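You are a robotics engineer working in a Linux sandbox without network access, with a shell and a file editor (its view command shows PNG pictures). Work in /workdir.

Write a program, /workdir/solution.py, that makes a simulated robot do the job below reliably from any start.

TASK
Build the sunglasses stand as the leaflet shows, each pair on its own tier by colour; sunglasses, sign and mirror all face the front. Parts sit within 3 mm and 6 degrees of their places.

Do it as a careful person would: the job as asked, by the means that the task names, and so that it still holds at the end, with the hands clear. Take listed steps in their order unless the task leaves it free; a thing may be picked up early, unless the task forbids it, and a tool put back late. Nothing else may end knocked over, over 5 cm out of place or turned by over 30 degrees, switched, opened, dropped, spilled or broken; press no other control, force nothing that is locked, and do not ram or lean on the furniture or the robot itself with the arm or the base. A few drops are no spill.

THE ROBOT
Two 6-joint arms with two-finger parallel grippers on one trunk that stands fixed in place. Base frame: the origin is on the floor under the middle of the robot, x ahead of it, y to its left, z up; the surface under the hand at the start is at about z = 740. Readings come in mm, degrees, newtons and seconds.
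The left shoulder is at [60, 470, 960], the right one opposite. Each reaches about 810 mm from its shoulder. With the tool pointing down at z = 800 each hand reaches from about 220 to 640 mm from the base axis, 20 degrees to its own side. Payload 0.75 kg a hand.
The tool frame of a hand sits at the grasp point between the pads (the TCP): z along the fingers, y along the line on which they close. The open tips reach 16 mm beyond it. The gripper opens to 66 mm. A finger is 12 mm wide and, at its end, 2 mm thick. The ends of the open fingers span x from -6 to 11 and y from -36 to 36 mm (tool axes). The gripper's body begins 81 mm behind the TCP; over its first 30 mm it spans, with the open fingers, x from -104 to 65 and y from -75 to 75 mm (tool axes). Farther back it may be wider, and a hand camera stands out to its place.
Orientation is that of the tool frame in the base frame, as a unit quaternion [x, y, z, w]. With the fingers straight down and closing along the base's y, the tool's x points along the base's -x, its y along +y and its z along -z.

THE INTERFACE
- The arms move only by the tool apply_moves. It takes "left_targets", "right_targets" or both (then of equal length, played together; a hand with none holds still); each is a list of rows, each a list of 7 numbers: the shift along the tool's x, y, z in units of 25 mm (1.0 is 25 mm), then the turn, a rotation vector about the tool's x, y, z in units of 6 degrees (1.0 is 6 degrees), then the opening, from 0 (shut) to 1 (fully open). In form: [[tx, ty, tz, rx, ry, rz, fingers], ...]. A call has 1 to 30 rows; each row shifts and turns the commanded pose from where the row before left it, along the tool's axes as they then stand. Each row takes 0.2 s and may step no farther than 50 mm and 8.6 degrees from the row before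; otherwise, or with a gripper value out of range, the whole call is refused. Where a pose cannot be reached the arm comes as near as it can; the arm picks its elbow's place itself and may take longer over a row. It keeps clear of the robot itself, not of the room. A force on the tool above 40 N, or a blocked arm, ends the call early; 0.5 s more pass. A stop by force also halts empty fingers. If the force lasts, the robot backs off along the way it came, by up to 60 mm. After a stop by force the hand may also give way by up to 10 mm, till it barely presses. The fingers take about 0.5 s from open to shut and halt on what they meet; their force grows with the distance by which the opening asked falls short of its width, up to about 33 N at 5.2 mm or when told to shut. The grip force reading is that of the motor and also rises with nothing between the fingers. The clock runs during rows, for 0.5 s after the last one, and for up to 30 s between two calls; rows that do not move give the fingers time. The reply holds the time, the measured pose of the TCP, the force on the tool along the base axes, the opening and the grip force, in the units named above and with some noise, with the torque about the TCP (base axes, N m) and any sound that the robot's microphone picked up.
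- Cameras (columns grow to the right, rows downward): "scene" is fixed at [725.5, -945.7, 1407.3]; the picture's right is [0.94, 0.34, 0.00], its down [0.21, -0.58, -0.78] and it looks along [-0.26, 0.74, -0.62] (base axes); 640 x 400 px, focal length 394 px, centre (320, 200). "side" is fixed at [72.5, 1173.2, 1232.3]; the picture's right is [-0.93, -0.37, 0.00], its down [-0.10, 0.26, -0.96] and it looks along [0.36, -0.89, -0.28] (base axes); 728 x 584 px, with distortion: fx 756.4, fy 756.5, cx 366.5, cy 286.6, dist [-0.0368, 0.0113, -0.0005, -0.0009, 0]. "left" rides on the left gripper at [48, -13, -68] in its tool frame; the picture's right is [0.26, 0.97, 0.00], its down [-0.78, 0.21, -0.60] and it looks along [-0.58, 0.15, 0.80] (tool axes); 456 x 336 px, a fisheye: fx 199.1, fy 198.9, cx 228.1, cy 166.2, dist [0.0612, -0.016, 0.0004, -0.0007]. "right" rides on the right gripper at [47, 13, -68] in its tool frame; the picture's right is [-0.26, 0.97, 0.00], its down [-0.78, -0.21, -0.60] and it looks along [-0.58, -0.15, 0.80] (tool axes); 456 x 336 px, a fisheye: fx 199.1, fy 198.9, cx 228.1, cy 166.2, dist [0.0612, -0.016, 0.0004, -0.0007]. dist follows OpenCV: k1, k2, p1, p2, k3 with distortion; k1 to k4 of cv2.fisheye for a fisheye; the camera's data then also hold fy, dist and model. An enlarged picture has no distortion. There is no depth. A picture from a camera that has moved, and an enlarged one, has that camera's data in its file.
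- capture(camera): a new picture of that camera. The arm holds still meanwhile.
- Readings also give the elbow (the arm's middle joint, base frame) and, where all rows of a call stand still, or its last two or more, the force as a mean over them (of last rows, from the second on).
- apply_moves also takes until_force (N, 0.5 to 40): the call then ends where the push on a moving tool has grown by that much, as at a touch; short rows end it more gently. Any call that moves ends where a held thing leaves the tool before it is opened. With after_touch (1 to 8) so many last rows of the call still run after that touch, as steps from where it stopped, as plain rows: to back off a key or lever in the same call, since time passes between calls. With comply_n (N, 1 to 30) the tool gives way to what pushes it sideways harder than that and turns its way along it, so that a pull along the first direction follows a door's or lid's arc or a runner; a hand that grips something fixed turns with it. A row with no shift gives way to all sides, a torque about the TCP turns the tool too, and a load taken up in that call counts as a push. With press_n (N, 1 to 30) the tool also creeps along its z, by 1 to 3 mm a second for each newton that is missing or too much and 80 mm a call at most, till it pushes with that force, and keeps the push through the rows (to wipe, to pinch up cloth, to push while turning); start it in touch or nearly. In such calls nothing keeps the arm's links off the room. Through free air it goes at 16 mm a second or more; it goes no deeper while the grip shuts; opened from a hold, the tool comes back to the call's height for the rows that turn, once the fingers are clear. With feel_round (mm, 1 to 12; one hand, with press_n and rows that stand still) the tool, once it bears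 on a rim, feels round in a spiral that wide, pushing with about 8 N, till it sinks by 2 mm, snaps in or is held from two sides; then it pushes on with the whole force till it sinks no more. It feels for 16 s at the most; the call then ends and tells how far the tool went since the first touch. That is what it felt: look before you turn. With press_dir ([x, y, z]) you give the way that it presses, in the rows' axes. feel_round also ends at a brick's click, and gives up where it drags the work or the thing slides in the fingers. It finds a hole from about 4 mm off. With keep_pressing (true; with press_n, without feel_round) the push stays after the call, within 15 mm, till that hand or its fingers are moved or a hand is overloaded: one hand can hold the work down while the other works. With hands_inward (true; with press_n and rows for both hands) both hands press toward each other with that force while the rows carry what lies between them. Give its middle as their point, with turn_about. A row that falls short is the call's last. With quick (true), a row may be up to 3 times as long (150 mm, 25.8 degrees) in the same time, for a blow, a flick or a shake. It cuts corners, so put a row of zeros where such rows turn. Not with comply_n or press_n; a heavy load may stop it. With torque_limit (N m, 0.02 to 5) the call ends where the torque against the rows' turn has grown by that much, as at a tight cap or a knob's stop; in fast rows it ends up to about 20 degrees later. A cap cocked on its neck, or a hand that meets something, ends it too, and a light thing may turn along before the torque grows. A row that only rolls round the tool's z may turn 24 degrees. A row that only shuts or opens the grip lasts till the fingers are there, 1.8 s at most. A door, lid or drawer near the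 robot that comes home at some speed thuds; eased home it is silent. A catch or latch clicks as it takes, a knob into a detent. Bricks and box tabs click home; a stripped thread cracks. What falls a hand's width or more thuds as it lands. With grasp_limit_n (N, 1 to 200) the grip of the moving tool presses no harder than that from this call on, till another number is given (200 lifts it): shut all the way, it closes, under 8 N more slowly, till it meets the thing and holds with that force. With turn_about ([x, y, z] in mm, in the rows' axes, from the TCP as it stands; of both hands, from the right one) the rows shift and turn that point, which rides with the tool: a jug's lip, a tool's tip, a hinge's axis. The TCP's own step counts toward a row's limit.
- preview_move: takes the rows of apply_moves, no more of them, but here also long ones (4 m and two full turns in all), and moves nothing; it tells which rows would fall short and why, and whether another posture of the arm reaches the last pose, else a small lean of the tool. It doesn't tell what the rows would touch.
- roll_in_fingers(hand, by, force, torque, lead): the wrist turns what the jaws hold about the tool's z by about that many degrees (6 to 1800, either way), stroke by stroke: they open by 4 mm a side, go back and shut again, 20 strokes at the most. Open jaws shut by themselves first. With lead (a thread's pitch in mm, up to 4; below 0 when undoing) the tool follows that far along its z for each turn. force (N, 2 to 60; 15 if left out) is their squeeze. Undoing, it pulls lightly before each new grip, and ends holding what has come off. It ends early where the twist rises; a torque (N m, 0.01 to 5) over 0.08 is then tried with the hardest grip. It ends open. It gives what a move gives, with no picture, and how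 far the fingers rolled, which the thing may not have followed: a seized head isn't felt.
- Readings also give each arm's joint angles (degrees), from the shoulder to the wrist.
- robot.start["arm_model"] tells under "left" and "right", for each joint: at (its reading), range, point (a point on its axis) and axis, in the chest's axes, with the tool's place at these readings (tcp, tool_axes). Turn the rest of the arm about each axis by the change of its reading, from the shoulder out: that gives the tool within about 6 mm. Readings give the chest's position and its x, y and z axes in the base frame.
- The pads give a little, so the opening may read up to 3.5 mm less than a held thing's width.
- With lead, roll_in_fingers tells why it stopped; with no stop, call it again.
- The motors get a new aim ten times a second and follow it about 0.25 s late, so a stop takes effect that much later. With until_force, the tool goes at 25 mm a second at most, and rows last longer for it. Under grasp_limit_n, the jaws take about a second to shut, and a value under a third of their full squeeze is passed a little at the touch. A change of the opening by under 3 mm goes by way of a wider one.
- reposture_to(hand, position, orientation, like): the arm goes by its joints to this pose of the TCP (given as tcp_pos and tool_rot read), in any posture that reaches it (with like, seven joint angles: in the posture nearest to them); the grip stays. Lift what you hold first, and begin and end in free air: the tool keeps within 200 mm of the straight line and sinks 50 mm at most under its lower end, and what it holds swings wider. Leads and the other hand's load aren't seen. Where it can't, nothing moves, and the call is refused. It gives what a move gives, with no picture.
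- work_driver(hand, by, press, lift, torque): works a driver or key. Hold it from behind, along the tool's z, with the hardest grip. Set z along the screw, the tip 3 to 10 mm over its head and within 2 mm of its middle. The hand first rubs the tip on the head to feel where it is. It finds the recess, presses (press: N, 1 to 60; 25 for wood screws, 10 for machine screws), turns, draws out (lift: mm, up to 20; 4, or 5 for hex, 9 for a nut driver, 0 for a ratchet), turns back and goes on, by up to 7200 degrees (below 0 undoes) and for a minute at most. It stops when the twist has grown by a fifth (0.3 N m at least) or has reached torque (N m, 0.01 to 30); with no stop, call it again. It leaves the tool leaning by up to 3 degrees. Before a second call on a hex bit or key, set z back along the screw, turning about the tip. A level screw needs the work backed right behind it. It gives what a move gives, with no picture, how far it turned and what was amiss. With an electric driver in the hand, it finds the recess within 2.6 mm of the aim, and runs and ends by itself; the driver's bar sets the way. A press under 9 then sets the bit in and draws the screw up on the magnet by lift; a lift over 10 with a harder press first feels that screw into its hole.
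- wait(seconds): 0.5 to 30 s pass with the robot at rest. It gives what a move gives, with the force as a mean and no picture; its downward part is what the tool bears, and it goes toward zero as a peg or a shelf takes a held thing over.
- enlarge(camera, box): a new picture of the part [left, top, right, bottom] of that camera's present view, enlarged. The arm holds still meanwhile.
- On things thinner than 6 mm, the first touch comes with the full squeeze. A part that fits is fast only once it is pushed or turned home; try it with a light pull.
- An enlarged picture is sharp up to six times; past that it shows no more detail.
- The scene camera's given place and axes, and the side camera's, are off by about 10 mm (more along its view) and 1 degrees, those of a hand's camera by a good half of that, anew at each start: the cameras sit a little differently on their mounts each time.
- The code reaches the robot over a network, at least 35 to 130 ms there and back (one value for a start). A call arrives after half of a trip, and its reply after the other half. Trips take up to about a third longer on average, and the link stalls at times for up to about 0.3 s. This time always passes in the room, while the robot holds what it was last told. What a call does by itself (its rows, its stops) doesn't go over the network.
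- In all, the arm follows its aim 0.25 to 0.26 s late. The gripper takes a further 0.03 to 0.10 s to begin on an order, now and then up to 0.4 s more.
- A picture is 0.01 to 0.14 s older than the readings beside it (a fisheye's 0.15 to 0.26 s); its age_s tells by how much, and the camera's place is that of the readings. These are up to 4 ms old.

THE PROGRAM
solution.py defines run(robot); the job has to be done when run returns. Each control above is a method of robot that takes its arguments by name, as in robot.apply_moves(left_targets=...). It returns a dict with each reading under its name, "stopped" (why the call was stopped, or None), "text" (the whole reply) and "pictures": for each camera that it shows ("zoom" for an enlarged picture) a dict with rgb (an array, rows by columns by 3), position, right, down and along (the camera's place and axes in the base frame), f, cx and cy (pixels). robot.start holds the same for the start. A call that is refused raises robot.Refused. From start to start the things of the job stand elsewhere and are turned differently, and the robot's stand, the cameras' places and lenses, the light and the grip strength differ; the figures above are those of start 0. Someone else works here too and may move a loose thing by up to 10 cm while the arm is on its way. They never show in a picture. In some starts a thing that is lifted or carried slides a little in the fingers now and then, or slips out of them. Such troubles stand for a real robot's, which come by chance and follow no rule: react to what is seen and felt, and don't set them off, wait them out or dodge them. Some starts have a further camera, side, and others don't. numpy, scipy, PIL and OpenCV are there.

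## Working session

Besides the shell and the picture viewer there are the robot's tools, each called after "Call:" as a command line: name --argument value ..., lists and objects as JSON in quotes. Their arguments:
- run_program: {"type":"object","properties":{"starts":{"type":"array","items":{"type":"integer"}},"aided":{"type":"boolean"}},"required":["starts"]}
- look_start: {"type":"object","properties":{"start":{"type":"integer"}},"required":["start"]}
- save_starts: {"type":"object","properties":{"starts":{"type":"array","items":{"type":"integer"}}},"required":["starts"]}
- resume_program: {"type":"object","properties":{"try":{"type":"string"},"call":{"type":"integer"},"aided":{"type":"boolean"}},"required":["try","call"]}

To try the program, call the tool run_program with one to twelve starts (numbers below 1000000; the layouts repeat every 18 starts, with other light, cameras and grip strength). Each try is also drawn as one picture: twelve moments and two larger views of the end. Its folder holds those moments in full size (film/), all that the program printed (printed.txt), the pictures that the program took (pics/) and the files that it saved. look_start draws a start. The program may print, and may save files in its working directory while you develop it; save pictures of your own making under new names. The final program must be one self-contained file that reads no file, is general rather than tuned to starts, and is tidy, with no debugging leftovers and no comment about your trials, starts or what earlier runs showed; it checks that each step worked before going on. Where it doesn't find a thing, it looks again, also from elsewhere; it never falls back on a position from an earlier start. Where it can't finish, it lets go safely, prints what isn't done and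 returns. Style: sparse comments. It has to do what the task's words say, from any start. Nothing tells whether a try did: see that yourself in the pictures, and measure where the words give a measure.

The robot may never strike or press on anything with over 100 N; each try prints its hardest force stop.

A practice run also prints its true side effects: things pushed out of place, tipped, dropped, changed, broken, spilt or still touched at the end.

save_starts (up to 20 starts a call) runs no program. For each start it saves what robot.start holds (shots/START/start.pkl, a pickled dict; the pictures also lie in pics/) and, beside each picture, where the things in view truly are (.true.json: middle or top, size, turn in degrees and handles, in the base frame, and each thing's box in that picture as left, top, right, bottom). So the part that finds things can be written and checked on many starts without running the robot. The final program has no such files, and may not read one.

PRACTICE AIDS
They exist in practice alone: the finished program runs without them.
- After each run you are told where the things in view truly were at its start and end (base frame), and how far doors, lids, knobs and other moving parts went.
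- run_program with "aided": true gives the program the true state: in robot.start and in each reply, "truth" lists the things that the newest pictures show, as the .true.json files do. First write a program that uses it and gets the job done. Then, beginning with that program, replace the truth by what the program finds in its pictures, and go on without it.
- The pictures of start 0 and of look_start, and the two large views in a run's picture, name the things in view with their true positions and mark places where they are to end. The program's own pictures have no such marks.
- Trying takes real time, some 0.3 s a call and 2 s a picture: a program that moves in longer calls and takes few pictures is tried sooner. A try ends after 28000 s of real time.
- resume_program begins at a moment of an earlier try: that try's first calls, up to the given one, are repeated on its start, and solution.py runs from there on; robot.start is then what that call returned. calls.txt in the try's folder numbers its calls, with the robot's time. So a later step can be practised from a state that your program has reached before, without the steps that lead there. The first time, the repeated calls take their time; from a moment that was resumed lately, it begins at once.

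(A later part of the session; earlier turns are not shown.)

```bash
cd /workdir/src; cat a_geo.py b_shape.py c_parts.py d_vision.py
```

```text
"""Builds the sunglasses stand with two arms, guided by the hand cameras."""
import itertools

import cv2
import numpy as np
from numpy.linalg import norm
from scipy.spatial.transform import Rotation

cv2.setNumThreads(1)
RNG = np.random.default_rng(0)
X, Y, Z = np.eye(3)
TABLE = 740.0


class Trouble(Exception):
    """A step that did not work."""


# ---------------------------------------------------------------- geometry (mm and degrees)

def unit(v):
    return np.asarray(v, float) / (norm(v, axis=-1, keepdims=True) + 1e-12)


def rot(v):
    return cv2.Rodrigues(np.radians(np.asarray(v, float)))[0]


def rotvec(R):
    return np.degrees(Rotation.from_matrix(R[..., :3, :3]).as_rotvec())


def spin(axis, angle):
    """Turns about the x, y or z axis (0, 1, 2), one for each angle."""
    a, i, j = np.radians(angle), (axis + 1) % 3, (axis + 2) % 3
    R = np.zeros(np.shape(a) + (3, 3))
    R[..., axis, axis] = 1
    R[..., i, i] = R[..., j, j] = np.cos(a)
    R[..., j, i] = np.sin(a)
    R[..., i, j] = -R[..., j, i]
    return R


def pose(p=(0, 0, 0), R=np.eye(3)):
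    T = np.zeros(np.broadcast_shapes(np.shape(p)[:-1], np.shape(R)[:-2]) + (4, 4))
    T[..., :3, :3], T[..., :3, 3], T[..., 3, 3] = R, p, 1
    return T


def flat(x, y, z, yaw=0):
    return pose((x, y, z), spin(2, yaw))


def inv(T):
    R = np.swapaxes(T[..., :3, :3], -1, -2)
    return pose(-(R @ T[..., :3, 3:])[..., 0], R)


def app(T, points):
    if T.ndim == 2:
        return np.asarray(points, float) @ T[:3, :3].T + T[:3, 3]
    return points @ np.swapaxes(T[..., :3, :3], -1, -2) + T[..., None, :3, 3]


def raised(T, height):
    return pose(np.multiply.outer(height, Z)) @ T


def nudge(x):
    return pose(x[:3], rot(x[3:]))


def twist(T):
    return np.r_[T[:3, 3], rotvec(T)]


def adjoint(T):
    """Carries small motions from the frame T to the frame that T is given in."""
    R = T[:3, :3]
    return np.block([[R, np.radians(np.cross(T[:3, 3], R.T).T)], [np.zeros((3, 3)), R]])


def heading(v):
    return np.degrees(np.arctan2(v[..., 1], v[..., 0]))


def ramp(x, a, b):
    return np.clip((x - a) / (b - a), 0, 1)


def lattice(*axes):
    return np.array(list(itertools.product(*axes)), float)
from a_geo import *  #D

# ---------------------------------------------------------------- shapes

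OAK, WALNUT, YELLOW, TEAL, PINK, RED, PRINT, BLANK, BLACK, WHITE, GLASS, ANY = range(12)
FIX, COUNTS = [], []  #D


def moved(solids, T):
    normals = solids[..., :3] @ T[:3, :3].T
    return np.dstack([normals, solids[..., 3] + normals @ T[:3, 3]])


class Shape:
    """A thing as edge samples to fit to pictures, spots of known tint, and boxes that hide and obstruct.
    A sample holds its point, direction, two face normals, rounding, tint and weight (below 0 within a face)."""

    def __init__(self):
        self.edges, self.spots, self.frames, self.halves, self.slack = [], [], [], [], []

    def line(self, a, b, n1, n2, radius, tint, weight=1.0, gap=2.0):
        a, b = np.array(a, float), np.array(b, float)
        n = max(1, round(norm(b - a) / gap))
        n = FIX.pop(0) if FIX else n  #D
        COUNTS.append(n)  #D
        for t in (np.arange(n) + 0.5) / n:
            self.edges.append([*(a + t * (b - a)), *unit(b - a), *n1, *n2, radius, tint, weight])
        return self

    def box(self, frame, size, slack=0.3):
        self.frames.append(frame)
        self.halves.append(np.array(size) / 2)
        self.slack.append(np.ones(3) * slack)
        return self

    def patch(self, centre, u, v, normal, tint):
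        steps = [np.linspace(-0.75, 0.75, int(np.clip(norm(w) / 4, 1, 7)) + 1) for w in (u, v)]
        self.spots += [[*(centre + i * u + j * v), *normal, tint] for i, j in lattice(*steps)]
        return self

    def block(self, x, y, z0, z1, sx, sy, corner, bevel, tint, plain=True):
        self.box(pose((x, y, (z0 + z1) / 2)), (sx, sy, z1 - z0), 0.25 + 0.3 * np.array([corner, corner, bevel]))
        centre, end = np.array([x, y, 0.0]), max(corner, bevel) + 0.5
        for n, t, depth, width in ((X, Y, sx, sy), (-X, Y, sx, sy), (Y, X, sy, sx), (-Y, X, sy, sx)):
            for z, up in ((z1 - bevel, Z), (z0 + bevel, -Z)):
                mid = centre + n * (depth / 2 - bevel) + Z * z
                self.line(mid - t * (width / 2 - end), mid + t * (width / 2 - end), n, up, bevel, tint)
            if plain:
                self.patch(centre + n * depth / 2 + Z * (z0 + z1) / 2, t * width / 2, Z * (z1 - z0) / 2, n, tint)
        for z, up in ((z1, Z), (z0, -Z)):
            self.patch(centre + Z * z, X * sx / 2, Y * sy / 2, up, tint)
        for i, j in itertools.product((1, -1), repeat=2):
            foot = centre + [i * (sx / 2 - corner), j * (sy / 2 - corner), 0]
            self.line(foot + Z * (z0 + bevel + 0.5), foot + Z * (z1 - bevel - 0.5), i * X, j * Y, corner, tint)
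        return self

    def hole(self, x, y, z, sx, sy, tint):
        for n, t, depth, width in ((X, Y, sx, sy), (-X, Y, sx, sy), (Y, X, sy, sx), (-Y, X, sy, sx)):
            mid = np.array([x, y, z]) + n * depth / 2
            self.line(mid - t * (width / 2 - 0.5), mid + t * (width / 2 - 0.5), Z, -n, 0, tint, -1.0, 1.2)
        return self

    def loop(self, points, side, face, radius, tint, weight=1.0):
        """A closed edge in an upright plane, between a flat face and the outer (1) or inner (-1) wall, or printed (0)."""
        along = unit(np.roll(points, -1, 0) - np.roll(points, 1, 0))
        for p, t in zip(points, along):
            self.edges.append([*p, *t, *(side * np.cross(Y, t) if side else face), *face, radius, tint, weight])
        return self

    def rod(self, a, b, thick, high, radius, tint, capped=False):
        a, b = np.array(a, float), np.array(b, float)
        way = unit(b - a)
        side = unit(np.cross(Z, way))
        up = np.cross(way, side)
        self.box(pose((a + b) / 2, np.c_[way, side, up]), (norm(b - a), thick, high), 0.25 + 0.3 * radius)
        u, v = side * (thick / 2 - radius), up * (high / 2 - radius)
        for i, j in itertools.product((1, -1), repeat=2):
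            self.line(a + i * u + j * v, b + i * u + j * v, i * side, j * up, radius, tint)
        self.spots += [[*p, *up, tint] for p in np.linspace(a, b, 2 + int(norm(b - a) / 12)) + up * high / 2]
        end = b - radius * way
        for i in (1, -1) if capped else ():
            self.line(end + i * u - v, end + i * u + v, i * side, way, radius, tint)
            self.line(end + i * v - u, end + i * v + u, i * up, way, radius, tint)
        return self

    def plate(self, points, thick, radius, tint):
        """An upright plate whose outline, less the rounding, runs through these points."""
        centre = points.mean(0)
        for face in (Y, -Y):
            self.loop(points + face * (thick / 2 - radius), 1, face, radius, tint)
            self.spots += [[*p, *face, tint] for p in points[::5] + face * thick / 2]
        corners = abs(points - centre)
        for corner in (corners[np.argmax(corners @ [np.cos(t), 0, np.sin(t)])] for t in np.radians([15, 45, 62, 80])):
            self.box(pose(centre), 2 * corner + Y * (thick - 2), (0.3, thick / 2 - 1.5, 0.3))
        return self

    def solids(self, grow):
        normals = np.r_[np.eye(3), -np.eye(3)]
        return np.concatenate([moved(np.c_[normals, np.tile(half, 2)][None], frame)
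                               for frame, half in zip(self.frames, self.halves + grow)])

    def holds(self, points):
        return (abs(app(inv(self.frames), points)) < self.halves[:, None]).all(2).any(0)

    def done(self, prune=True):
        E, self.frames, self.halves = np.array(self.edges), np.array(self.frames), np.array(self.halves)
        if prune:
            corner = E[:, :3] + (E[:, 6:9] + E[:, 9:12]) * E[:, 12:13]
            a, b = (self.holds(corner + s * 0.6 * (E[:, 6:9] - E[:, 9:12])) for s in (1, -1))
            buried = self.holds(corner + 0.6 * (E[:, 6:9] + E[:, 9:12]))
            foot = buried & b & ~a & (E[:, 11] < -0.99)
            E[foot, :3], E[foot, 9:12], E[foot, 12], E[foot, 14] = corner[foot], Z, 0, 0.3
            self.keep = foot | ~(a | b | buried) | (E[:, 14] < 0)  #D
            E = E[foot | ~(a | b | buried) | (E[:, 14] < 0)]
        self.edges, self.core, self.screen = E, self.solids(-np.array(self.slack)), self.solids(0.7)
        spots = np.array(self.spots)
        self.spots = spots[~self.holds(spots[:, :3] + 0.5 * spots[:, 3:6])]
        self.corners = np.vstack([app(F, h * lattice(*[(-1, 1)] * 3)) for F, h in zip(self.frames, self.halves)])
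        self.low, self.high = self.corners.min(0), self.corners.max(0)
        gaps = norm(self.corners[:, None] - self.corners * [-1, -1, 1], axis=2).min(1)
        self.plain = len(set(self.spots[:, 6])) == 1
        self.period = 180 if gaps.max() < 1 and self.plain else 360
        self.centre, self.radius = (self.low + self.high) / 2, norm(self.high - self.low) / 2
        return self


def oval(x, z, a, b, power, corner=None):
    """Evenly spaced points round an upright superellipse or, with a corner's size, a rounded oblong."""
    t = np.radians(np.arange(0.5, 361))
    half, size = np.array([a, 1, b]), np.array([corner or a, 1, corner or b])
    p = np.c_[np.cos(t), 0 * t, np.sin(t)]
    p = p / norm(p, power, axis=1, keepdims=True) * size + np.sign(p) * (half - size)
    way = np.r_[0, np.cumsum(norm(np.diff(p, axis=0), axis=1))]
    return np.array([np.interp(np.arange(100) / 100 * way[-1], way, v) for v in p.T]).T + [x, 0, z]
from b_shape import *  #D

# ---------------------------------------------------------------- the kit (front along -y, z = 0 where a part rests)


def plinth():
    shape = Shape().block(0, 0, 0, 22, 120, 172, 8, 0.3, BLACK).hole(0, -74, 22, 81, 5.8, ANY)
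    return shape.block(0, 26, 22, 36, 24, 48, 2, 0.2, WALNUT).block(0, 26, 36, 74, 12, 22, 0.3, 0.8, WALNUT).done()


def beam():
    shape = Shape().block(0, 0, 0, 12, 28, 158, 3, 0.3, OAK).block(0, 0, 12, 24, 24, 48, 2, 0.3, OAK)
    for y in (-67, 67):
        shape.block(0, y, 12, 21, 18, 7, 0.5, 0.8, OAK)
    return shape.hole(0, 0, 24, 12.6, 22.6, OAK).done()


def temple_bar():
    shape = Shape().block(0, 0, 0, 10, 166, 24, 0.8, 0.8, OAK).hole(0, 0, 10, 18.6, 7.6, OAK)
    for x in (-79.5, 79.5):
        shape.block(x, 0, 10, 17, 7, 24, 0.8, 0.8, OAK)
    return shape.done()


def grooved_bar():
    shape = Shape().block(0, 0, 0, 10, 120, 24, 0.8, 0.8, WALNUT).hole(0, 0, 10, 18.6, 7.6, WALNUT)
    for y in (-8.8, 8.8):
        shape.block(0, y, 10, 15, 120, 6.4, 0.8, 0.8, WALNUT)
    return shape.done()


def post():
    return Shape().block(0, 0, 0, 54, 24, 48, 2, 0.2, WALNUT).block(0, 0, 54, 92, 12, 22, 0.3, 0.8, WALNUT).done()


def cap():
    return Shape().block(0, 0, 0, 53.5, 51.7, 37.7, 2.3, 0.1, OAK).hole(0, 0, 53.5, 36.8, 6.8, OAK).done()


def sunglasses(half, power, tint):
    shape = Shape().rod((-7, 0, half + 8), (7, 0, half + 8), 6, 8, 1.4, tint)
    for k in (-1, 1):
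        shape.plate(oval(k * 36.5, half, 29.2, half - 1.4, power), 6, 1.4, tint)
        for face in (Y, -Y):
            shape.loop(oval(k * 36.5, half, 27.6, half - 3, power) + 1.6 * face, -1, face, 1.4, tint)
        shape.rod((k * 65, 0, half + 11), (k * 71.6, 0, half + 11), 6, 10, 1.4, tint, True)
        shape.rod((k * 69.3, 3, half + 11.5), (k * 69.5, 97, half + 11), 2.8, 8, 1.4, tint)
        shape.rod((k * 69.5, 97, half + 11), (k * 69, 133.5, 3), 2.8, 7.5, 1.4, tint, True)
    return shape.done()


def sign():
    shape = Shape().block(0, 0, -10, 28, 80, 5, 0.2, 0.2, RED, False)
    shape.loop(oval(0, 14.5, 37.2, 11.2, 2, 0.1) - 2.6 * Y, 0, -Y, 0, RED, -1)
    for z, tint in ((1.5, RED), (7, WHITE), (22, WHITE), (27, RED)):
        shape.patch(np.array([0, -2.5, z]), 40 * X, 0.1 * Z, -Y, tint)
    for x in (-38.7, 38.7):
        shape.patch(np.array([x, -2.5, 14]), 0.1 * X, 14 * Z, -Y, RED)
    return shape.patch(np.array([0, 2.5, 14]), 40 * X, 14 * Z, Y, RED).done()


def mirror():
    shape = Shape().plate(oval(0, 31, 49, 30, 2, 15), 6.2, 1, WALNUT).box(pose((0, 0, -5)), (36, 6, 10))
    shape.loop(oval(0, 31, 45.3, 26.2, 2, 12) - 3.1 * Y, 0, -Y, 0, WALNUT, -1)
    shape.spots += [[*p, *Z, WALNUT] for p in np.linspace((-35, 0, 62), (35, 0, 62), 8)]
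    for face, tint in ((-Y, GLASS), (Y, WALNUT)):
        shape.patch(31 * Z + 3.1 * face, 40 * X, 24 * Z, face, tint)
    return shape.done()


def holder():
    return Shape().block(0, 0, 0, 18, 110.3, 80, 6, 0.5, WHITE).done()


def leaflet(width=426, height=303, lean=29.7):
    shape, board = Shape(), pose((0, 0, 2), spin(0, -lean))
    up, back = board[:3, 2], board[:3, 1]
    shape.box(board @ pose((0, 2, height / 2)), (width, 4, height)).box(pose((0, 85, 60)), (width, 60, 120))
    rim = app(board, oval(0, height / 2, width / 2, height / 2, 2, 0.1))
    for p, t in zip(rim, unit(np.roll(rim, -1, 0) - np.roll(rim, 1, 0))):
        shape.edges.append([*p, *t, *-back, *-back, 0, ANY, -1])
    shape.patch(app(board, [0, 0, height / 2]), 0.63 * width * X, 0.62 * height * up, -back, PRINT)
    halo = app(board, oval(0, height / 2, width / 2 + 14, height / 2 + 14, 2, 10))
    shape.spots += [[*p, *-back, BLANK] for p in halo[::2] if p[2] > 0]
    return shape.done(False)


SHAPES = {"plinth": plinth(), "beam": beam(), "temple bar": temple_bar(), "grooved bar": grooved_bar(),
          "post": post(), "cap": cap(), "sign": sign(), "mirror": mirror(), "holder": holder(), "leaflet": leaflet(),
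          "yellow sunglasses": sunglasses(21.8, 3.6, YELLOW), "teal sunglasses": sunglasses(21.4, 2, TEAL),
          "pink sunglasses": sunglasses(23.3, 2, PINK)}
COUNT = {kind: 3 if kind in ("beam", "temple bar", "grooved bar", "post") else 1 for kind in SHAPES}
HOLDER_TOP = 18.0
SLOTS = {"sign": pose((0, -25, HOLDER_TOP)), "mirror": pose((0, 25, HOLDER_TOP))}


def leaflet_steps():
    """Each step's part, the earlier step whose part takes it, its place there and how deep it goes in."""
    steps, core, top = [("plinth", 0, (0, 0, 0), 0), ("sign", 0, (0, -74, 22), 10)], 0, np.array([0, 26, 36])
    for colour in ("yellow", "teal", "pink"):
        n = len(steps)
        steps += [("beam", core, top, 38), ("temple bar", n, (0, 67, 12), 9), ("grooved bar", n, (0, -67, 12), 9),
                  (colour + " sunglasses", n + 2, (0, 0, 10), 5), ("post", core, top + 24 * Z, 14)]
        core, top = n + 4, 54 * Z
    return steps + [("cap", core, top, 38), ("mirror", core + 1, (0, 0, 53.5), 10)]


STEPS = leaflet_steps()
from b_shape import *  #D

# ---------------------------------------------------------------- pictures

class Picture:
    """A picture with its lens and its maps of colour, balanced on the grey table."""

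    def __init__(self, shot, white=None):
        self.rgb = shot["rgb"]
        self.size = np.array(self.rgb.shape[1::-1])
        self.f, self.c = np.array([shot["f"], shot.get("fy", shot["f"])]), np.array([shot["cx"], shot["cy"]]) - 0.5
        self.dist = shot["dist"] if shot.get("model") == "fisheye" else None
        smooth = cv2.GaussianBlur(self.rgb.astype(np.float32), (0, 0), 0.7)
        log = np.log(smooth + 12)
        light, a, b = log.mean(2), log[..., 0] - log[..., 1], log[..., 1] - log[..., 2]
        if white is None:
            grey = (np.hypot(a, b) < 0.2) & (light > 4.4) & (light < 5.5)
            white = [float(np.median(v[grey])) for v in (light, a, b)] if grey.any() else [5.0, 0.0, 0.0]
        self.white = white
        light, a, b = light - white[0], a - white[1], b - white[2]
        R, G, B = np.moveaxis(smooth * np.exp([-white[1], 0, white[2]]).astype(np.float32), 2, 0)
        self.colour = np.dstack([(R + G + B) / 3, 2.0 * (R - G), 1.6 * (G - B)])
        warm = ramp(a + b, 0.13, 0.26) * ramp(b, 0.0, 0.08) * ramp(b - a, 0.65, 0.4)
        reddish, plain = a / (abs(b) + 0.02), ramp(np.hypot(a, b), 0.22, 0.12)
        paper = cv2.morphologyEx(light, cv2.MORPH_CLOSE, np.ones((7, 7)))
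        ink = (ramp(paper - light, 0.15, 0.3) * ramp(paper, -0.3, -0.1) * plain).astype(np.float32)
        inked = cv2.blur(ink, (61, 61)) > 0.015
        page = cv2.morphologyEx(light, cv2.MORPH_CLOSE, np.ones((21, 21)))
        printed = inked * ramp(page - (np.percentile(page[inked], 80) if inked.any() else 0), -0.25, -0.12)
        walnut = warm * ramp(reddish, 0.7, 0.95)
        self.tints = np.array([
            warm * ramp(reddish, 1.05, 0.8),
            walnut,
            ramp(b - a, 0.35, 0.6) * ramp(b, 0.4, 0.6),
            ramp(a, -0.2, -0.45),
            ramp(a, 0.2, 0.35) * ramp(b, -0.05, -0.15) * ramp(a, 1.2, 0.9),
            ramp(a, 0.6, 0.9) * ramp(b, 0.25, 0.1),
            printed,
            1 - printed,
            plain * ramp(light, -0.1, -0.45),
            plain * ramp(light, -0.6, -0.2),
            1 - walnut,
            np.ones_like(a)], np.float32)

    def project(self, p):
        if self.dist is None:
            return p[..., :2] / np.maximum(p[..., 2:], 1.0) * self.f + self.c
        r = np.maximum(np.hypot(p[..., 0], p[..., 1]), 1e-9)
        t = np.arctan2(r, p[..., 2])
        return p[..., :2] * (t * np.polyval([*self.dist[::-1], 1], t * t) / r)[..., None] * self.f + self.c

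    def rays(self, uv):
        return np.c_[(uv - self.c) / self.f, np.ones(len(uv))]

    def inside(self, uv, margin=3):
        return ((uv > margin) & (uv < self.size - 1 - margin)).all(-1)


def sample(layer, uv):
    uv = uv.astype(np.float32)
    return cv2.remap(layer, uv[..., 0], uv[..., 1], cv2.INTER_LINEAR, borderMode=cv2.BORDER_REPLICATE)


def hidden(points, solids):
    """Which points are cut off from the eye by convex solids, all in the camera's frame."""
    if not len(points) or not len(solids):
        return np.zeros(len(points), bool)
    planes = np.swapaxes(solids, 0, 1).astype(np.float32)
    slope = planes[..., :3] @ points.T.astype(np.float32) + 1e-12
    meet = planes[..., 3:] / slope
    return (np.where(slope < 0, meet, 0).max(0).clip(0) < np.where(slope > 0, meet, 1).min(0).clip(max=0.996)).any(0)


def outline(shape, eye):
    """Where a shape's edges show from the eye: points, their outer sides, which are contours, which show at all."""
    E = shape.edges
    ray, n1, n2 = unit(eye - E[:, :3]), E[:, 6:9], E[:, 9:12]
    f1, f2 = (ray * n1).sum(1), (ray * n2).sum(1)
    contour = (f1 > 0) != (f2 > 0)
    side = unit(np.cross(E[:, 3:6], ray))
    side *= np.where((side * (n1 + n2)).sum(1) < 0, -1, 1)[:, None]
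    points = E[:, :3] + E[:, 12:13] * np.where(contour[:, None], side, (n1 + n2) * 0.707)
    crease = (np.minimum(f1, f2) > 0.08) & (E[:, 12] < 1.4)
    return points, side, contour, (contour & (abs(E[:, 14]) > 0.5)) | crease


class Trace:
    """Edge evidence across the visible edges of a shape at the pose T in the camera's frame."""

    def __init__(self, pic, shape, T, screens, reach, most=500):
        points, side, contour, shows = outline(shape, inv(T)[:3, 3])
        cam = app(T, points)
        uv = pic.project(cam)
        rows = np.flatnonzero(shows & pic.inside(uv) & (cam[:, 2] > 15))
        stride = max(1, len(rows) // (2 * most))
        rows = rows[::stride]
        rows = rows[~hidden(cam[rows], np.concatenate([moved(shape.core, T), screens]))]
        self.share = stride * len(rows) / max(1, shows.sum())
        flow = np.stack([pic.project(cam[rows] + 0.1 * axis) - uv[rows] for axis in T[:3, :3].T], 2) * 10
        along = (flow @ shape.edges[rows, 3:6, None])[..., 0]
        keep = np.flatnonzero(norm(along, axis=1) > 0.25 * pic.f[0] / norm(cam[rows], axis=1))
        keep = keep[np.linspace(0, len(keep) - 1, min(most, len(keep))).astype(int)]
        rows, flow, along = rows[keep], flow[keep], unit(along[keep])
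        self.n, self.uv, self.contour = len(rows), uv[rows], contour[rows]
        self.rows = rows  #D
        if not self.n:
            return
        tint, weight = shape.edges[rows, 13].astype(int), shape.edges[rows, 14]
        normal = along[:, ::-1] * [1, -1]
        pull = (normal[:, None] @ flow)[:, 0]
        outward = np.where((pull * side[rows]).sum(1) < 0, -1, 1)[:, None]
        normal, pull = normal * outward, pull * outward
        self.normal = normal  #D
        self.slope = np.c_[pull, np.radians(np.cross(points[rows], pull))]
        self.weight = abs(weight) * np.where(self.contour | (weight < 0), 1, 0.5)

        steps = np.arange(-reach - 3, reach + 4)
        grid = self.uv[:, None] + steps[:, None] * normal[:, None]
        a, b, c = (sample(pic.colour, grid + k * along[:, None]) for k in (-1.5, 0, 1.5))
        mean = (a + b + c) / 3
        step = norm(mean[:, 4:-2] - mean[:, 2:-4], axis=2)
        contrast = np.maximum(step - 0.8 * norm(a - c, axis=2)[:, 3:-3], 0) / (mean[:, 3:-3, 0] + 25)
        dye = np.zeros(grid.shape[:2], np.float32)
        for k in np.unique(tint):
            dye[tint == k] = sample(pic.tints[k], grid[tint == k])
        inner, outer = np.maximum(dye[:, :-6], dye[:, 1:-5]), dye[:, 6:]
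        rim = (self.contour & (weight > 0.5) & (tint != ANY))[:, None]
        suits = np.where(rim, inner * (1 - 0.45 * outer), np.maximum(inner, outer))
        strength = contrast / (contrast + 0.08) * (0.12 + 0.88 * suits) * pic.inside(grid[:, 3:-3], 1)
        peak = (step[:, 1:-1] >= step[:, :-2]) & (step[:, 1:-1] > step[:, 2:])
        curve = np.minimum(step[:, :-2] - 2 * step[:, 1:-1] + step[:, 2:], -1e-6)
        spot, value = peak * (steps[4:-4] + 0.5 * (step[:, :-2] - step[:, 2:]) / curve), peak * strength[:, 1:-1]
        best = np.argsort(-value, axis=1)[:, :5]
        self.spot, self.value = np.take_along_axis(spot, best, 1), np.take_along_axis(value, best, 1)

    def match(self, shift, sigma):
        """Each sample's distance to its likeliest edge, and its weight."""
        gap = self.spot - shift[:, None]
        w = self.value ** 2 * np.exp(-0.5 * (gap / sigma) ** 2)
        total = w.sum(1)
        return (w * gap).sum(1) / (total + 1e-9), self.weight * total / (total + 0.08)

    def score(self, shift):
        """The mean support of the edges, and that of the edges which fix the worst supported direction."""
        support = (self.value * np.exp(-0.5 * (self.spot - shift[:, None]) ** 2)).max(1)
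        weights = self.weight * (unit(self.slope[:, :3]) ** 4).T
        return support @ self.weight / self.weight.sum(), ((weights @ support + 2) / (weights.sum(1) + 4)).min()


def fill(pic, shape, T, screens):
    """How much of what should show of a shape has the right tint."""
    spots = shape.spots[(unit(inv(T)[:3, 3] - shape.spots[:, :3]) * shape.spots[:, 3:6]).sum(1) > 0.2]
    cam = app(T, spots[:, :3])
    uv = pic.project(cam)
    shows = pic.inside(uv) & (cam[:, 2] > 15) & ~hidden(cam, np.concatenate([moved(shape.core, T), screens]))
    u, v = np.rint(uv[shows]).astype(int).T
    return (pic.tints[spots[shows, 6].astype(int), v, u].sum() + 1.5) / (shows.sum() + 2)


class Fit:
    """A shape's pose fitted to a picture's edges, from the guess T with covariance cov in the shape's frame."""

    def __init__(self, pic, shape, T, cov, screens):
        self.good = self.score = self.weakest = self.fill = self.n = self.share = self.strain = 0
        self.root = np.linalg.cholesky(cov)

        def trace(v, reach, most):
            return Trace(pic, shape, T @ nudge(self.root @ v), screens, reach, most)

        v = np.zeros(6)
        first = trace(v, 2, 60)
        self.expected = first.share
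        if first.n < 8:
            return
        reach = int(np.clip(2.5 * np.percentile(norm(first.slope @ self.root, axis=1), 75), 5, 70))
        ranked = []
        for start in [v] + (self.starts(trace(v, reach, 220), reach) if reach > 6 else []):
            tr = trace(start, 10, 220)
            if tr.n >= 8:
                end, (score, weakest) = self.settle(tr, start, (4, 3, 2, 2, 1.5, 1, 1) if reach > 6 else (2.5, 2, 1.5, 1, 1))
                ranked.append(((0.75 * score + 0.25 * weakest) * min(1, tr.n / 30) - 0.004 * end @ end, end))
        v = max(ranked, key=lambda r: r[0])[1] if ranked else v
        for sigmas in ((2, 1.5, 1, 1), (1, 0.8, 0.8, 0.8)):
            tr = trace(v, 6, 500)
            if tr.n < 8:
                return
            v, scores = self.settle(tr, v, sigmas)
        self.T, self.n, self.share, self.strain = T @ nudge(self.root @ v), tr.n, tr.share, norm(v)
        self.score, self.weakest, self.fill = *scores, fill(pic, shape, self.T, screens)
        self.good = self.score > max(0.3, 0.08 * self.strain) and self.weakest > 0.15 and self.fill > 0.3 and self.n > 25
        self.trace = tr  #D

    def starts(self, tr, reach):
        slope, blur, grid = tr.slope @ self.root, max(1.5, reach / 12), np.arange(-reach, reach + 1)
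        table = (tr.value[:, None] * np.exp(-0.5 * ((tr.spot[:, None] - grid[:, None]) / blur) ** 2)).max(2)
        table = np.pad(table * tr.weight[:, None], ((0, 0), (1, 1))).astype(np.float32)
        cloud = RNG.normal(size=(1500, 6)) * RNG.uniform(0.3, 1.3, (1500, 1))
        for jitter in (0.3, 0.12, 0):
            index = np.clip(np.rint(cloud @ slope.T).astype(int) + reach + 1, 0, 2 * reach + 2)
            cloud = cloud[np.argsort(0.004 * tr.n * (cloud ** 2).sum(1) - table[np.arange(tr.n), index].sum(1))]
            if jitter:
                cloud = np.repeat(cloud[:100], 15, 0)
                cloud += jitter * RNG.normal(size=cloud.shape) * (np.arange(1500) % 15 > 0)[:, None]
        starts = []
        for v in cloud[:300]:
            if len(starts) < 4 and all(norm(slope @ (v - s)) > 1.5 * blur * np.sqrt(tr.n) for s in starts):
                starts.append(v)
        return starts

    def settle(self, tr, v, sigmas):
        slope, d = tr.slope @ self.root, np.zeros(6)
        for sigma in sigmas:
            gap, w = tr.match(slope @ d, sigma)
            w = w * 0.2 / sigma ** 2
            d = d + np.linalg.solve((slope.T * w) @ slope + np.eye(6), (slope.T * w) @ gap - v - d)
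        gap, w = tr.match(slope @ d, sigmas[-1])
        weighted = tr.slope.T * w * 0.2 / sigmas[-1] ** 2
        self.info, self.pull = weighted @ tr.slope, weighted @ gap
        return v + d, tr.score(slope @ d)
```

```bash
cd /workdir/src; cat e_arm.py f_world.py dbg.py
```

```text
from d_vision import *  #D
import dbg  #D

# ---------------------------------------------------------------- arms

JOINTS = [0, 1, 3, 4, 5, 6]
OFFSET, FLEX, BASE, LOCAL, MOUNT = slice(0, 6), slice(6, 12), slice(12, 18), slice(18, 24), slice(24, 30)
CALIBRATION = 30
LOCAL_DOUBT = np.array([1.0, 1.0, 1.0, 0.17, 0.17, 0.17])
FRICTION = np.array([0.2, 0.7, 0.4, 0.25, 0.25, 0.2])
SAG = np.array([0, -0.19, 0, 0, 0, 0])
OPEN, PINCH = 66.0, np.array([3.3, 0, 12])


def camera_pose(shot):
    axes = np.array([shot["right"], shot["down"], shot["along"]]).T
    return pose(shot["position"], Rotation.from_matrix(axes).as_matrix())


def fingers(width, top=-14.0):
    """The two tapering fingers in the tool's frame."""
    shape, solids = Shape(), []
    for side in (-1, 1):
        tip = np.array([[-1.65, 0, 16], [8.35, 0, 16], [8.35, 1.67, 16], [-1.65, 1.67, 16]])
        root = np.array([[-12.2, 2.9, -14], [14.3, 2.9, -14], [14.3, 14.9, -14], [-12.2, 14.9, -14]])
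        tip, root = ((ring + Y * width / 2) * [1, side, 1] for ring in (tip, tip + (root - tip) * (16 - top) / 30))
        normals = side * unit(np.cross(root - tip, np.roll(tip, -1, 0) - tip))
        for i in range(4):
            shape.line(tip[i], root[i], normals[i - 1], normals[i], 0, BLACK, gap=0.7)
            shape.line(tip[i], tip[(i + 1) % 4], normals[i], Z, 0, BLACK, gap=0.7)
        solids.append(np.r_[np.c_[normals, (normals * tip).sum(1)], [[0, 0, 1, 16], [0, 0, -1, -top]]])
    shape.edges, shape.spots, shape.centre = np.array(shape.edges), np.zeros((0, 7)), np.zeros(3)
    shape.core, shape.screen = np.array(solids) - [0, 0, 0, 0.2], np.array(solids) + [0, 0, 0, 0.8]
    return shape


class Arm:
    """One arm: its kinematics, as read and as calibrated, and its moves."""

    def __init__(self, robot, name):
        self.robot, self.name, self.side = robot, name, 1 if name == "left" else -1
        model = robot.start["arm_model"][name]
        points, at = np.array(model["point"]), model["at"]
        upper = (points[3] - points[1]) @ spin(2, heading(points[5] - points[1])) @ spin(1, at[1])
        self.shoulder, self.limits = points[1] + robot.start["chest position"], np.array(model["range"])[JOINTS]
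        self.crook = np.degrees(np.arctan2(upper[0], upper[2]))
        self.lengths = norm(upper), norm(points[5] - points[3]), norm(model["tcp"] - points[5])
        self.cal, self.held, self.opening = np.zeros(CALIBRATION), None, OPEN
        self.read(robot.start)
        self.command, self.strain, self.bias = self.q.copy(), np.zeros(6), -SAG * self.weight(self.q)
        self.lens = robot.start["pictures"][name]
        self.mount = inv(self.fk(self.q)) @ camera_pose(self.lens)
        self.white = Picture(self.lens).white

    def chain(self, q):
        """The tool's pose, and each joint's place and axis."""
        q = np.moveaxis(np.asarray(q, float), -1, 0)
        waist = spin(2, q[0])
        elbow = self.shoulder + self.lengths[0] * (waist @ spin(1, q[1] + self.crook))[..., 2]
        fore = waist @ spin(1, q[1] + q[2] - 90) @ spin(0, q[3])
        wrist = elbow + self.lengths[1] * fore[..., 0]
        R = fore @ spin(1, q[4] + 90) @ spin(2, q[5])
        shoulder = np.broadcast_to(self.shoulder, elbow.shape)
        axes = waist[..., 2], waist[..., 1], waist[..., 1], fore[..., 0], fore[..., 1], R[..., 2]
        places = shoulder, shoulder, elbow, wrist, wrist, wrist
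        return pose(wrist + self.lengths[2] * R[..., 2], R), np.stack(places, -2), np.stack(axes, -2)

    def fk(self, q):
        return self.chain(q)[0]

    def ik(self, T):
        a, b, c = self.lengths
        wrist = T[..., :3, 3] - c * T[..., :3, 2] - self.shoulder
        far = norm(wrist, axis=-1)
        rise = np.degrees(np.arccos(wrist[..., 2] / far))
        lean, bend = (np.degrees(np.arccos(np.clip(v, -1, 1))) for v in (
            (a * a + far * far - b * b) / (2 * a * far), (far * far - a * a - b * b) / (2 * a * b)))
        q = [heading(wrist), rise - lean - self.crook, bend + self.crook]
        R = np.swapaxes(spin(2, q[0]) @ spin(1, q[1] + q[2] - 90), -1, -2) @ T[..., :3, :3]
        wrist_angles = np.degrees([np.arctan2(R[..., 1, 2], -R[..., 2, 2]), np.arccos(np.clip(R[..., 0, 2], -1, 1)),
                                   np.arctan2(R[..., 0, 1], -R[..., 0, 0])])
        return np.stack([*q, *wrist_angles], -1)

    def weight(self, q):
        """The torque of the arm's own weight on each joint, in N m."""
        T, places, axes = self.chain(q)
        elbow, wrist, tcp = places[..., 2, :], places[..., 3, :], T[..., :3, 3]
        loads = ((7.8, 0.3 * self.shoulder + 0.7 * elbow, 1), (3.1, 0.65 * elbow + 0.35 * wrist, 2),
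                 (4.0, 0.2 * elbow + 0.8 * wrist, 3), (7.6, 0.6 * wrist + 0.4 * tcp, 4))
        return sum((np.cross(centre[..., None, :] - places, -load * Z) * axes).sum(-1) * (np.arange(6) <= joint)
                   for load, centre, joint in loads) / 1000

    def error(self, q):
        return self.cal[OFFSET] + self.cal[FLEX] * self.weight(q)

    def footing(self):
        return pose(self.shoulder) @ nudge(self.cal[BASE]) @ pose(-self.shoulder)

    def tool(self, q=None):
        """Where the tool truly is when the joints read q."""
        q = self.q if q is None else q
        return self.footing() @ self.fk(q + self.error(q)) @ nudge(self.cal[LOCAL])

    def joints(self, T):
        """What the joints read when the tool truly is at T."""
        q = self.ik(inv(self.footing()) @ T @ inv(nudge(self.cal[LOCAL])))
        return q - self.error(q - self.cal[OFFSET])

    def eye(self):
        return self.mount @ nudge(self.cal[MOUNT])

    def camera(self):
        return self.tool() @ self.eye()

    def sensitivity(self):
        """How the camera moves in the base frame with each number of the calibration."""
        T, places, axes = self.chain(self.q + self.error(self.q))
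        turns = np.r_[np.radians(np.cross(places, axes)).T, axes.T]
        return np.c_[turns, turns * self.weight(self.q), adjoint(pose(self.shoulder)), adjoint(T),
                     adjoint(T @ self.mount)]

    def ease(self, q):
        """How far, in degrees, a posture is from the joints' ends, a stretched elbow and a straight wrist."""
        low = np.maximum(self.limits[:, 0], [-100, -90, self.crook + 18, -125, 14, -180])
        return np.minimum(q - low, np.minimum(self.limits[:, 1], [100, 90, 168, 125, 124, 180]) - q).min(-1)

    def read(self, reply):
        R = Rotation.from_quat(reply[self.name + "_tool_rot"]).as_matrix()
        self.q = self.ik(pose(reply[self.name + "_tcp_pos"], R))
        self.width, self.force = reply[self.name + "_grip_width"], np.array(reply[self.name + "_force"])

    def play(self, commands, pace=1.0, rest=1, **options):
        """Sends the command through these joint angles; tells why it was stopped, if it was."""
        rows, here, q = [], self.fk(self.command), self.command
        for goal in commands:
            way = self.fk(np.linspace(q, goal, 9))
            steps = inv(way[:-1]) @ way[1:]
            size = 8 * max(norm(steps[:, :3, 3], axis=1).max() / 44, norm(rotvec(steps), axis=1).max() / 7.6)
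            for T in self.fk(np.linspace(q, goal, int(size / pace) + 2)[1:]):
                rows.append([*(twist(inv(here) @ T) / [25, 25, 25, 6, 6, 6]), self.opening / OPEN])
                here = T
            q = goal
        rows += [[0, 0, 0, 0, 0, 0, self.opening / OPEN]] * rest
        for i in range(0, len(rows), 30):
            targets = {self.name + "_targets": np.array(rows[i:i + 30]).tolist()}
            reply = self.robot.apply_moves(**targets, **options)
            self.read(reply)
            if reply["stopped"] or "short" in reply["text"]:
                print("STOP", reply["stopped"], [s for s in reply["text"].split("\n") if "short" in s])  #D
            if reply["stopped"]:
                self.command = self.q + self.bias + SAG * self.weight(self.q)
                return reply["stopped"]
        self.command = q
        return None

    def move(self, path, pace=1.0, rest=1, **options):
        """Moves the readings through these postures, allowing for each joint's sag and dead band."""
        start, sent, commands, q, strain = self.q, self.command, [], self.q, self.strain
        for goal in path:
            strain = np.where(abs(goal - q) > 0.06, np.sign(goal - q), strain)
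            commands.append(goal + self.bias + SAG * self.weight(goal) + FRICTION * strain)
            before, q = q, goal
        stopped = self.play(commands, pace, rest, **options)
        went = self.q - before
        self.strain = np.where(abs(went) > 0.25, np.sign(went), strain)
        if not stopped:
            self.bias += 0.5 * (self.command - self.q - SAG * self.weight(self.q) - FRICTION * self.strain - self.bias)
        dbg.moved(self, start, sent, path)  #D
        return stopped

    def jaws(self, opening, **options):
        self.opening = opening
        return self.play([], rest=2, **options)

    def zoom(self, points, margin=0.04):
        """An enlarged picture that shows these points of the base frame."""
        cam = app(inv(self.camera()), points)
        xy = np.clip(cam[:, :2] / np.maximum(cam[:, 2:], 1), [-1.3, -1.05], [1.3, 1.0])
        low, high = xy.min(0) - margin, xy.max(0) + margin
        rim = lattice(*np.linspace(low, high, 5).T)
        lens = self.lens
        K = np.array([[lens["f"], 0, lens["cx"]], [0, lens["fy"], lens["cy"]], [0, 0, 1]])
        uv = cv2.fisheye.distortPoints(rim[None], K, np.array(lens["dist"]))[0].reshape(5, 5, 2)
        box = [uv[0, :, 0].max(), uv[:, 0, 1].max(), uv[-1, :, 0].min(), uv[:, -1, 1].min()]
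        return self.enlarge(box)

    def enlarge(self, box):
        size = np.array(self.lens["rgb"].shape[1::-1])
        low = np.clip(box[:2], 0, size - 60)
        box = np.r_[low, np.clip(box[2:], low + 60, size)]
        shot = self.robot.enlarge(camera=self.name, box=[int(v) for v in box])["pictures"]["zoom"]
        self.q = self.ik(camera_pose(shot) @ inv(self.mount))
        dbg.SHOT[0] += 1  #D
        return Picture(shot, self.white)
from c_parts import *  #D
from e_arm import *  #D

# ---------------------------------------------------------------- what is known of the arms and the parts

CALIBRATION_DOUBT = np.r_[[2.5, 2, 2, 3, 2, 3], [0, 0.15, 0.3, 0.5, 0.8, 0], [3, 3, 3, 0.3, 0.3, 0.3], LOCAL_DOUBT,
                          [4, 4, 9, 0.6, 0.6, 0.6]]
MODEL_DOUBT = np.array([0.15, 0.15, 0.2, 0.2, 0.2, 0.15])


def on_table(shift, turn):
    return np.array([shift, shift, 0.2, 0.1, 0.1, turn])


class Part:
    """A thing and its pose: in the base frame, or in the tool's frame while a hand holds it."""

    def __init__(self, kind, shape, T, span):
        self.kind, self.shape, self.T, self.span = kind, shape, T, span
        self.hand, self.built, self.score = None, False, 0.0

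    def where(self):
        return self.hand.tool() @ self.T if self.hand else self.T


class World:
    """One Kalman filter over both arms' calibration and the poses of all parts."""

    def __init__(self, arms):
        self.arms, self.parts, self.cov = arms, [], np.zeros((0, 0))
        for arm in arms:
            arm.span, arm.seen_from = self.extend(CALIBRATION), arm.q
            self.cov[arm.span, arm.span] = np.diag(CALIBRATION_DOUBT ** 2)

    def extend(self, n):
        self.cov = np.pad(self.cov, (0, n))
        return slice(len(self.cov) - n, len(self.cov))

    def add(self, kind, T, doubt):
        part = Part(kind, SHAPES[kind], T, self.extend(6))
        self.parts.append(part)
        self.put(part, T, doubt)
        return part

    def put(self, part, T, doubt, hand=None, link=None):
        """Sets a part's pose anew; link tells how it moves with the filter's other numbers."""
        part.T, part.hand = T, hand
        link = np.zeros((6, len(self.cov))) if link is None else link
        shared = link @ self.cov
        own = shared @ link.T
        self.cov[part.span], self.cov[:, part.span] = shared, shared.T
        self.cov[part.span, part.span] = own
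        self.blur([part], doubt)

    def tie(self, part, parent, T, doubt):
        """Sets a part at the pose T in another's frame."""
        link = np.zeros((6, len(self.cov)))
        link[:, parent.span] = adjoint(inv(T))
        self.put(part, parent.T @ T, doubt, None, link)

    def blur(self, parts, doubt):
        """Adds a shared doubt, given along the axes of the base or, for a held part, at the fingertips."""
        frame, root = pose(PINCH if parts[0].hand else parts[0].T[:3, 3]), np.zeros((len(self.cov), 6))
        for part in parts:
            root[part.span] = adjoint(inv(part.T) @ frame) * doubt
        self.cov += root @ root.T

    def age(self, arm):
        """The part of an arm's error that the calibration lacks changes as the arm moves."""
        way = norm((arm.q - arm.seen_from) * [1, 1, 1, 0.7, 0.7, 0.4])
        kept = np.exp(-(way / 50) ** 2 - way / 400 - 0.001)
        rows = np.arange(arm.span.start, arm.span.stop)
        local = rows[LOCAL]
        self.cov[local] *= kept
        self.cov[:, local] *= kept
        self.cov[local, local] += (1 - kept ** 2) * LOCAL_DOUBT ** 2
        self.cov[rows, rows] += (1 - kept ** 2) * (0.01 * CALIBRATION_DOUBT) ** 2
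        arm.cal[LOCAL] *= kept
        arm.seen_from = arm.q

    def predict(self, arm, part):
        """A part's pose in an arm's camera, and how that depends on the filter's numbers."""
        link = np.zeros((6, len(self.cov)))
        if part.span:
            link[:, part.span] = np.eye(6)
        if part.hand is arm:
            T = inv(arm.eye()) @ part.T
            link[:, arm.span][:, MOUNT] = -adjoint(inv(T))
        else:
            T = inv(arm.camera()) @ part.T
            link[:, arm.span] = -adjoint(inv(part.T)) @ arm.sensitivity()
        return T, link

    def absorb(self, arm, part, fit):
        total = np.zeros(len(self.cov))
        for _ in range(2):
            T, link = self.predict(arm, part)
            sight = unit(inv(T)[:3, 3] - part.shape.centre)
            floor = np.diag(MODEL_DOUBT ** 2)
            floor[:3, :3] += np.outer(sight, sight) * (0.003 * norm(T[:3, 3])) ** 2
            floor *= max(1, fit.strain / 2.5) ** 4
            shared = self.cov @ link.T
            gain = shared @ np.linalg.inv(np.eye(6) + fit.info @ (link @ shared + floor))
            step = gain @ (fit.info @ (twist(inv(T) @ fit.T) + link @ total) + fit.pull) - total
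            total += step
            for other in self.arms:
                other.cal += step[other.span]
            for other in self.parts:
                other.T = other.T @ nudge(step[other.span])
        self.cov -= gain @ fit.info @ shared.T
        self.cov = (self.cov + self.cov.T) / 2
        part.score = fit.score

    def screens(self, arm, part):
        """The solids that may hide a part from an arm's camera, in that camera's frame."""
        view = inv(arm.camera())
        solids = [moved(fingers(arm.width, -60).screen, inv(arm.eye()))]
        target = app(view @ part.where(), part.shape.centre)
        for other in self.parts:
            T = view @ other.where()
            centre = app(T, other.shape.centre)
            along = np.clip(centre @ target / (target @ target), 0, 1)
            if other is not part and norm(centre - along * target) < other.shape.radius + along * part.shape.radius:
                solids.append(moved(other.shape.screen, T))
        return np.concatenate(solids)

    def fit(self, arm, pic, part, extra=0.0):
        T, link = self.predict(arm, part)
        cov = 2 * link @ self.cov @ link.T + np.diag((2 * MODEL_DOUBT) ** 2) + extra
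        return Fit(pic, part.shape, T, cov, self.screens(arm, part))

    def locate_camera(self, arm, pic):
        """Finds how the camera sits on the hand, from a picture of the fingers."""
        tips = Part("fingers", fingers(arm.width), np.eye(4), None)
        tips.hand = arm
        T, link = self.predict(arm, tips)
        fit = Fit(pic, tips.shape, T, link @ self.cov @ link.T + np.diag(MODEL_DOUBT ** 2), tips.shape.core[:0])
        if fit.score > 0.25:
            self.absorb(arm, tips, fit)
        return fit

    def silhouettes(self, arm, pic, parts):
        mask, view = np.zeros(pic.rgb.shape[:2], np.uint8), inv(arm.camera())
        hulls = [app(inv(arm.eye()), points) for points in np.split(fingers(arm.width, -45).edges[:, :3], 2)]
        for part in parts:
            hulls += list(app(view @ part.where(), part.shape.corners).reshape(-1, 8, 3))
        for points in hulls:
            if points[:, 2].min() > 1:
                cv2.fillConvexPoly(mask, cv2.convexHull(pic.project(points).clip(-9000, 9000).astype(np.int32)), 1)
        return cv2.dilate(mask, np.ones((5, 5), np.uint8)) > 0

    def proposals(self, arm, pic, shape, rest, known, allowed):
        """Poses on the table at which the shape's spots fall on unexplained patches of their own tint."""
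        spots = shape.spots[shape.spots[:, 3:6] @ rest[2, :3] > -0.9]
        spots = spots[RNG.permutation(len(spots))[:90]]
        points, normals, tints = app(rest, spots[:, :3]), spots[:, 3:6] @ rest[:3, :3].T, spots[:, 6].astype(int)
        key, camera = tints.min(), arm.camera()
        masks = {t: cv2.morphologyEx(np.uint8(pic.tints[t] > 0.5), cv2.MORPH_OPEN, np.ones((2, 2))) for t in set(tints)}
        pixels = np.argwhere(masks[key] & ~known)[:, ::-1]
        if len(pixels) < 60:
            return []
        costs = np.full((ANY + 1, *(pic.size[::-1] + 2)), 0.45, np.float32)
        for tint, mask in masks.items():
            gap = cv2.distanceTransform(1 - mask, cv2.DIST_L2, 3) * (camera[2, 3] - TABLE) / pic.f[0]
            costs[tint, 1:-1, 1:-1] = np.where(known, 0.45, np.minimum(gap / 4, 1))

        def cost(cloud):
            T = inv(camera) @ pose(np.c_[cloud[:, :2], np.full(len(cloud), TABLE)], spin(2, cloud[:, 2]))
            uv = np.clip(np.rint(pic.project(app(T, points))) + 1, 0, pic.size + 1).astype(int)
            facing = (unit(inv(T)[:, None, :3, 3] - points) * normals).sum(2) > 0.1
            weight = np.where(facing, 1, 0.3 if shape.plain else 0.01)
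            return (weight * costs[tints, uv[..., 1], uv[..., 0]]).sum(1) / weight.sum(1)

        yaw, anchor = RNG.uniform(0, 360, 2000), RNG.choice(points[tints == key], 2000)
        rays = pic.rays(RNG.choice(pixels, 2000)) @ camera[:3, :3].T
        hits = camera[:3, 3] + rays * (TABLE + anchor[:, 2:] - camera[2, 3]) / np.minimum(rays[:, 2:], -0.05)
        cloud = np.c_[(hits - (spin(2, yaw) @ anchor[..., None])[..., 0])[:, :2], yaw]
        for keep, jitter in ((24, 8), (18, 5), (12, 3), (8, 1.5), (6, 0)):
            cloud = cloud[allowed(cloud[:, :2])]
            if not len(cloud):
                return []
            value, leaders = cost(cloud), []
            while len(leaders) < keep and value.min() < (0.7 if jitter else 0.3):
                leaders.append(cloud[value.argmin()])
                offset = cloud - leaders[-1]
                turn = (offset[:, 2] + shape.period / 2) % shape.period - shape.period / 2
                value[(norm(offset[:, :2], axis=1) < 0.25 * shape.radius) & (abs(turn) < 25)] = 1
            cloud = np.repeat(np.reshape(leaders, (-1, 3)), 40 if jitter else 1, 0)
            spread = jitter * np.r_[[max(1, shape.radius / 90)] * 2, 1] * (np.arange(len(cloud)) % 40 > 0)[:, None]
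            cloud = cloud + spread * RNG.normal(size=cloud.shape)
        return [flat(x, y, TABLE, yaw) @ rest for x, y, yaw in cloud]

    def guess(self, arm, pic, kind, T):
        """Fits a shape near a pose that was proposed from this same picture."""
        part = Part(kind, SHAPES[kind], T, None)
        seen, link = self.predict(arm, part)
        root = adjoint(inv(T) @ pose(T[:3, 3])) * on_table(60, 30)
        sight, up = unit(inv(seen)[:3, 3] - part.shape.centre), T[2, :3]
        info = np.linalg.inv(2 * link @ self.cov @ link.T + root @ root.T + np.diag(MODEL_DOUBT ** 2))
        across = (np.eye(3) - np.outer(sight, sight)) @ adjoint(pose(-part.shape.centre))[:3]
        info += across.T @ across / (2.5 + (part.shape.radius / 70) ** 2) ** 2
        info[3:, 3:] += np.outer(up, up) / 5 ** 2
        return Fit(pic, part.shape, seen, np.linalg.inv(info), self.screens(arm, part))

    def search(self, arm, pic, wanted, allowed):
        """Adds the parts that this picture shows, of the wanted (kind, resting pose) pairs."""
        known, found = self.silhouettes(arm, pic, self.parts), []
        fits = [(self.guess(arm, pic, kind, T), kind, rest) for kind, rest in wanted
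                for T in self.proposals(arm, pic, SHAPES[kind], rest, known, allowed)]
        self.tried = [(f, k, arm.camera() @ f.T) for f, k, _ in fits if f.n]  #D
        for fit, kind, rest in sorted(fits, key=lambda f: -(f[0].score + f[0].weakest / 2) * f[0].fill):
            if fit.score < 0.44 or fit.weakest < 0.3 or fit.fill < 0.5 or fit.n < 40 or not self.missing(kind):
                continue
            uv = pic.project(app(fit.T, SHAPES[kind].spots[:, :3]))
            shows = pic.inside(uv, 0)
            if shows.mean() < 0.75 or known[tuple(uv[shows].astype(int).T[::-1])].mean() > 0.45:
                continue
            level = arm.camera() @ fit.T @ inv(rest)
            doubt = on_table(60, 30) + (kind == "leaflet") * np.array([0, 0, 4, 1.5, 1.5, 0])
            part = self.add(kind, flat(*level[:2, 3], TABLE, heading(level[:3, 0])) @ rest, doubt)
            self.absorb(arm, part, fit)
            found.append(part)
            known = self.silhouettes(arm, pic, self.parts)
        return found

    def missing(self, kind):
        return COUNT[kind] - sum(part.kind == kind for part in self.parts)
import pickle, time, os, numpy as np, cv2
ON = os.path.basename(os.path.dirname(os.getcwd())) == 'runs'
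N = [0]; SHOT = [0]; MOVES = []; LOOKS = []; T0 = time.time()
def log(*a):
    if ON:
        with open('log.txt', 'a') as f: print('%4d' % (time.time() - T0), *a, file=f)
    else: print(*a)
np.set_printoptions(precision=1, suppress=True, linewidth=170)
def overlay(W, arm, pic, parts, name):
    import d_vision as D
    im = pic.rgb.copy()
    for p, col in parts:
        tr = D.Trace(pic, p.shape, W.predict(arm, p)[0], W.screens(arm, p), 3, 400)
        for u, v in tr.uv: cv2.circle(im, (int(round(u * 8)), int(round(v * 8))), 4, col, -1, cv2.LINE_AA, 3)
    os.makedirs('o', exist_ok=True); cv2.imwrite('o/%s.jpg' % name, im[..., ::-1], [cv2.IMWRITE_JPEG_QUALITY, 90])
def short(k): return k.replace(' sunglasses', '').replace('temple bar', 'tbar').replace('grooved bar', 'gbar')
def looked(W, arm, pic, fits):
    if not ON: return
    N[0] += 1
    log('L%d' % N[0], arm.name[0], ' '.join('%s%s[%.2f %.2f %.2f n%d s%.1f]' % ('' if f.good else '!', short(p.kind), f.score, f.weakest, f.fill, f.n, f.strain) for p, f in fits.items()))
    overlay(W, arm, pic, [(p, (0, 255, 0) if f.good else (255, 0, 0)) for p, f in fits.items()], '%03d' % N[0])
    LOOKS.append(dict(n=N[0], shot=SHOT[0] - 1, arm=arm.name, f=pic.f, c=pic.c, white=pic.white, C=arm.camera(), eye=arm.eye(), width=arm.width, q=arm.q, parts=[(p.kind, p.where(), bool(p.hand), p.built, (fits[p].score, fits[p].n) if p in fits else (0, 0)) for p in W.parts]))
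def found(W, arm, pic, parts):
    if not ON: return
    log('  found', ' '.join('%s%s %.2f' % (short(p.kind), p.T[:2, 3].round(), p.score) for p in parts))
    log('  tried', ' '.join('%s%s[%.2f %.2f %.2f]' % (short(k), T[:2, 3].round(), f.score, f.weakest, f.fill) for f, k, T in W.tried if f.score > .25))
    if parts: overlay(W, arm, pic, [(p, (0, 255, 255) if p in parts else (0, 255, 0)) for p in W.parts if p.hand in (None, arm)], '%03d' % N[0])
def moved(arm, start, sent, path):
    MOVES.append(dict(arm=arm.name, start=start, sent=sent, path=np.array(path), cmd=arm.command, q=arm.q, force=arm.force, tau=arm.weight(arm.q), look=N[0]))
def save(W, name='state'):
    if not ON: return
    pickle.dump(dict(parts=[(p.kind, p.T, p.built) for p in W.parts], cal=[a.cal for a in W.arms], moves=MOVES, looks=LOOKS), open(name + '.pkl', 'wb'))
```

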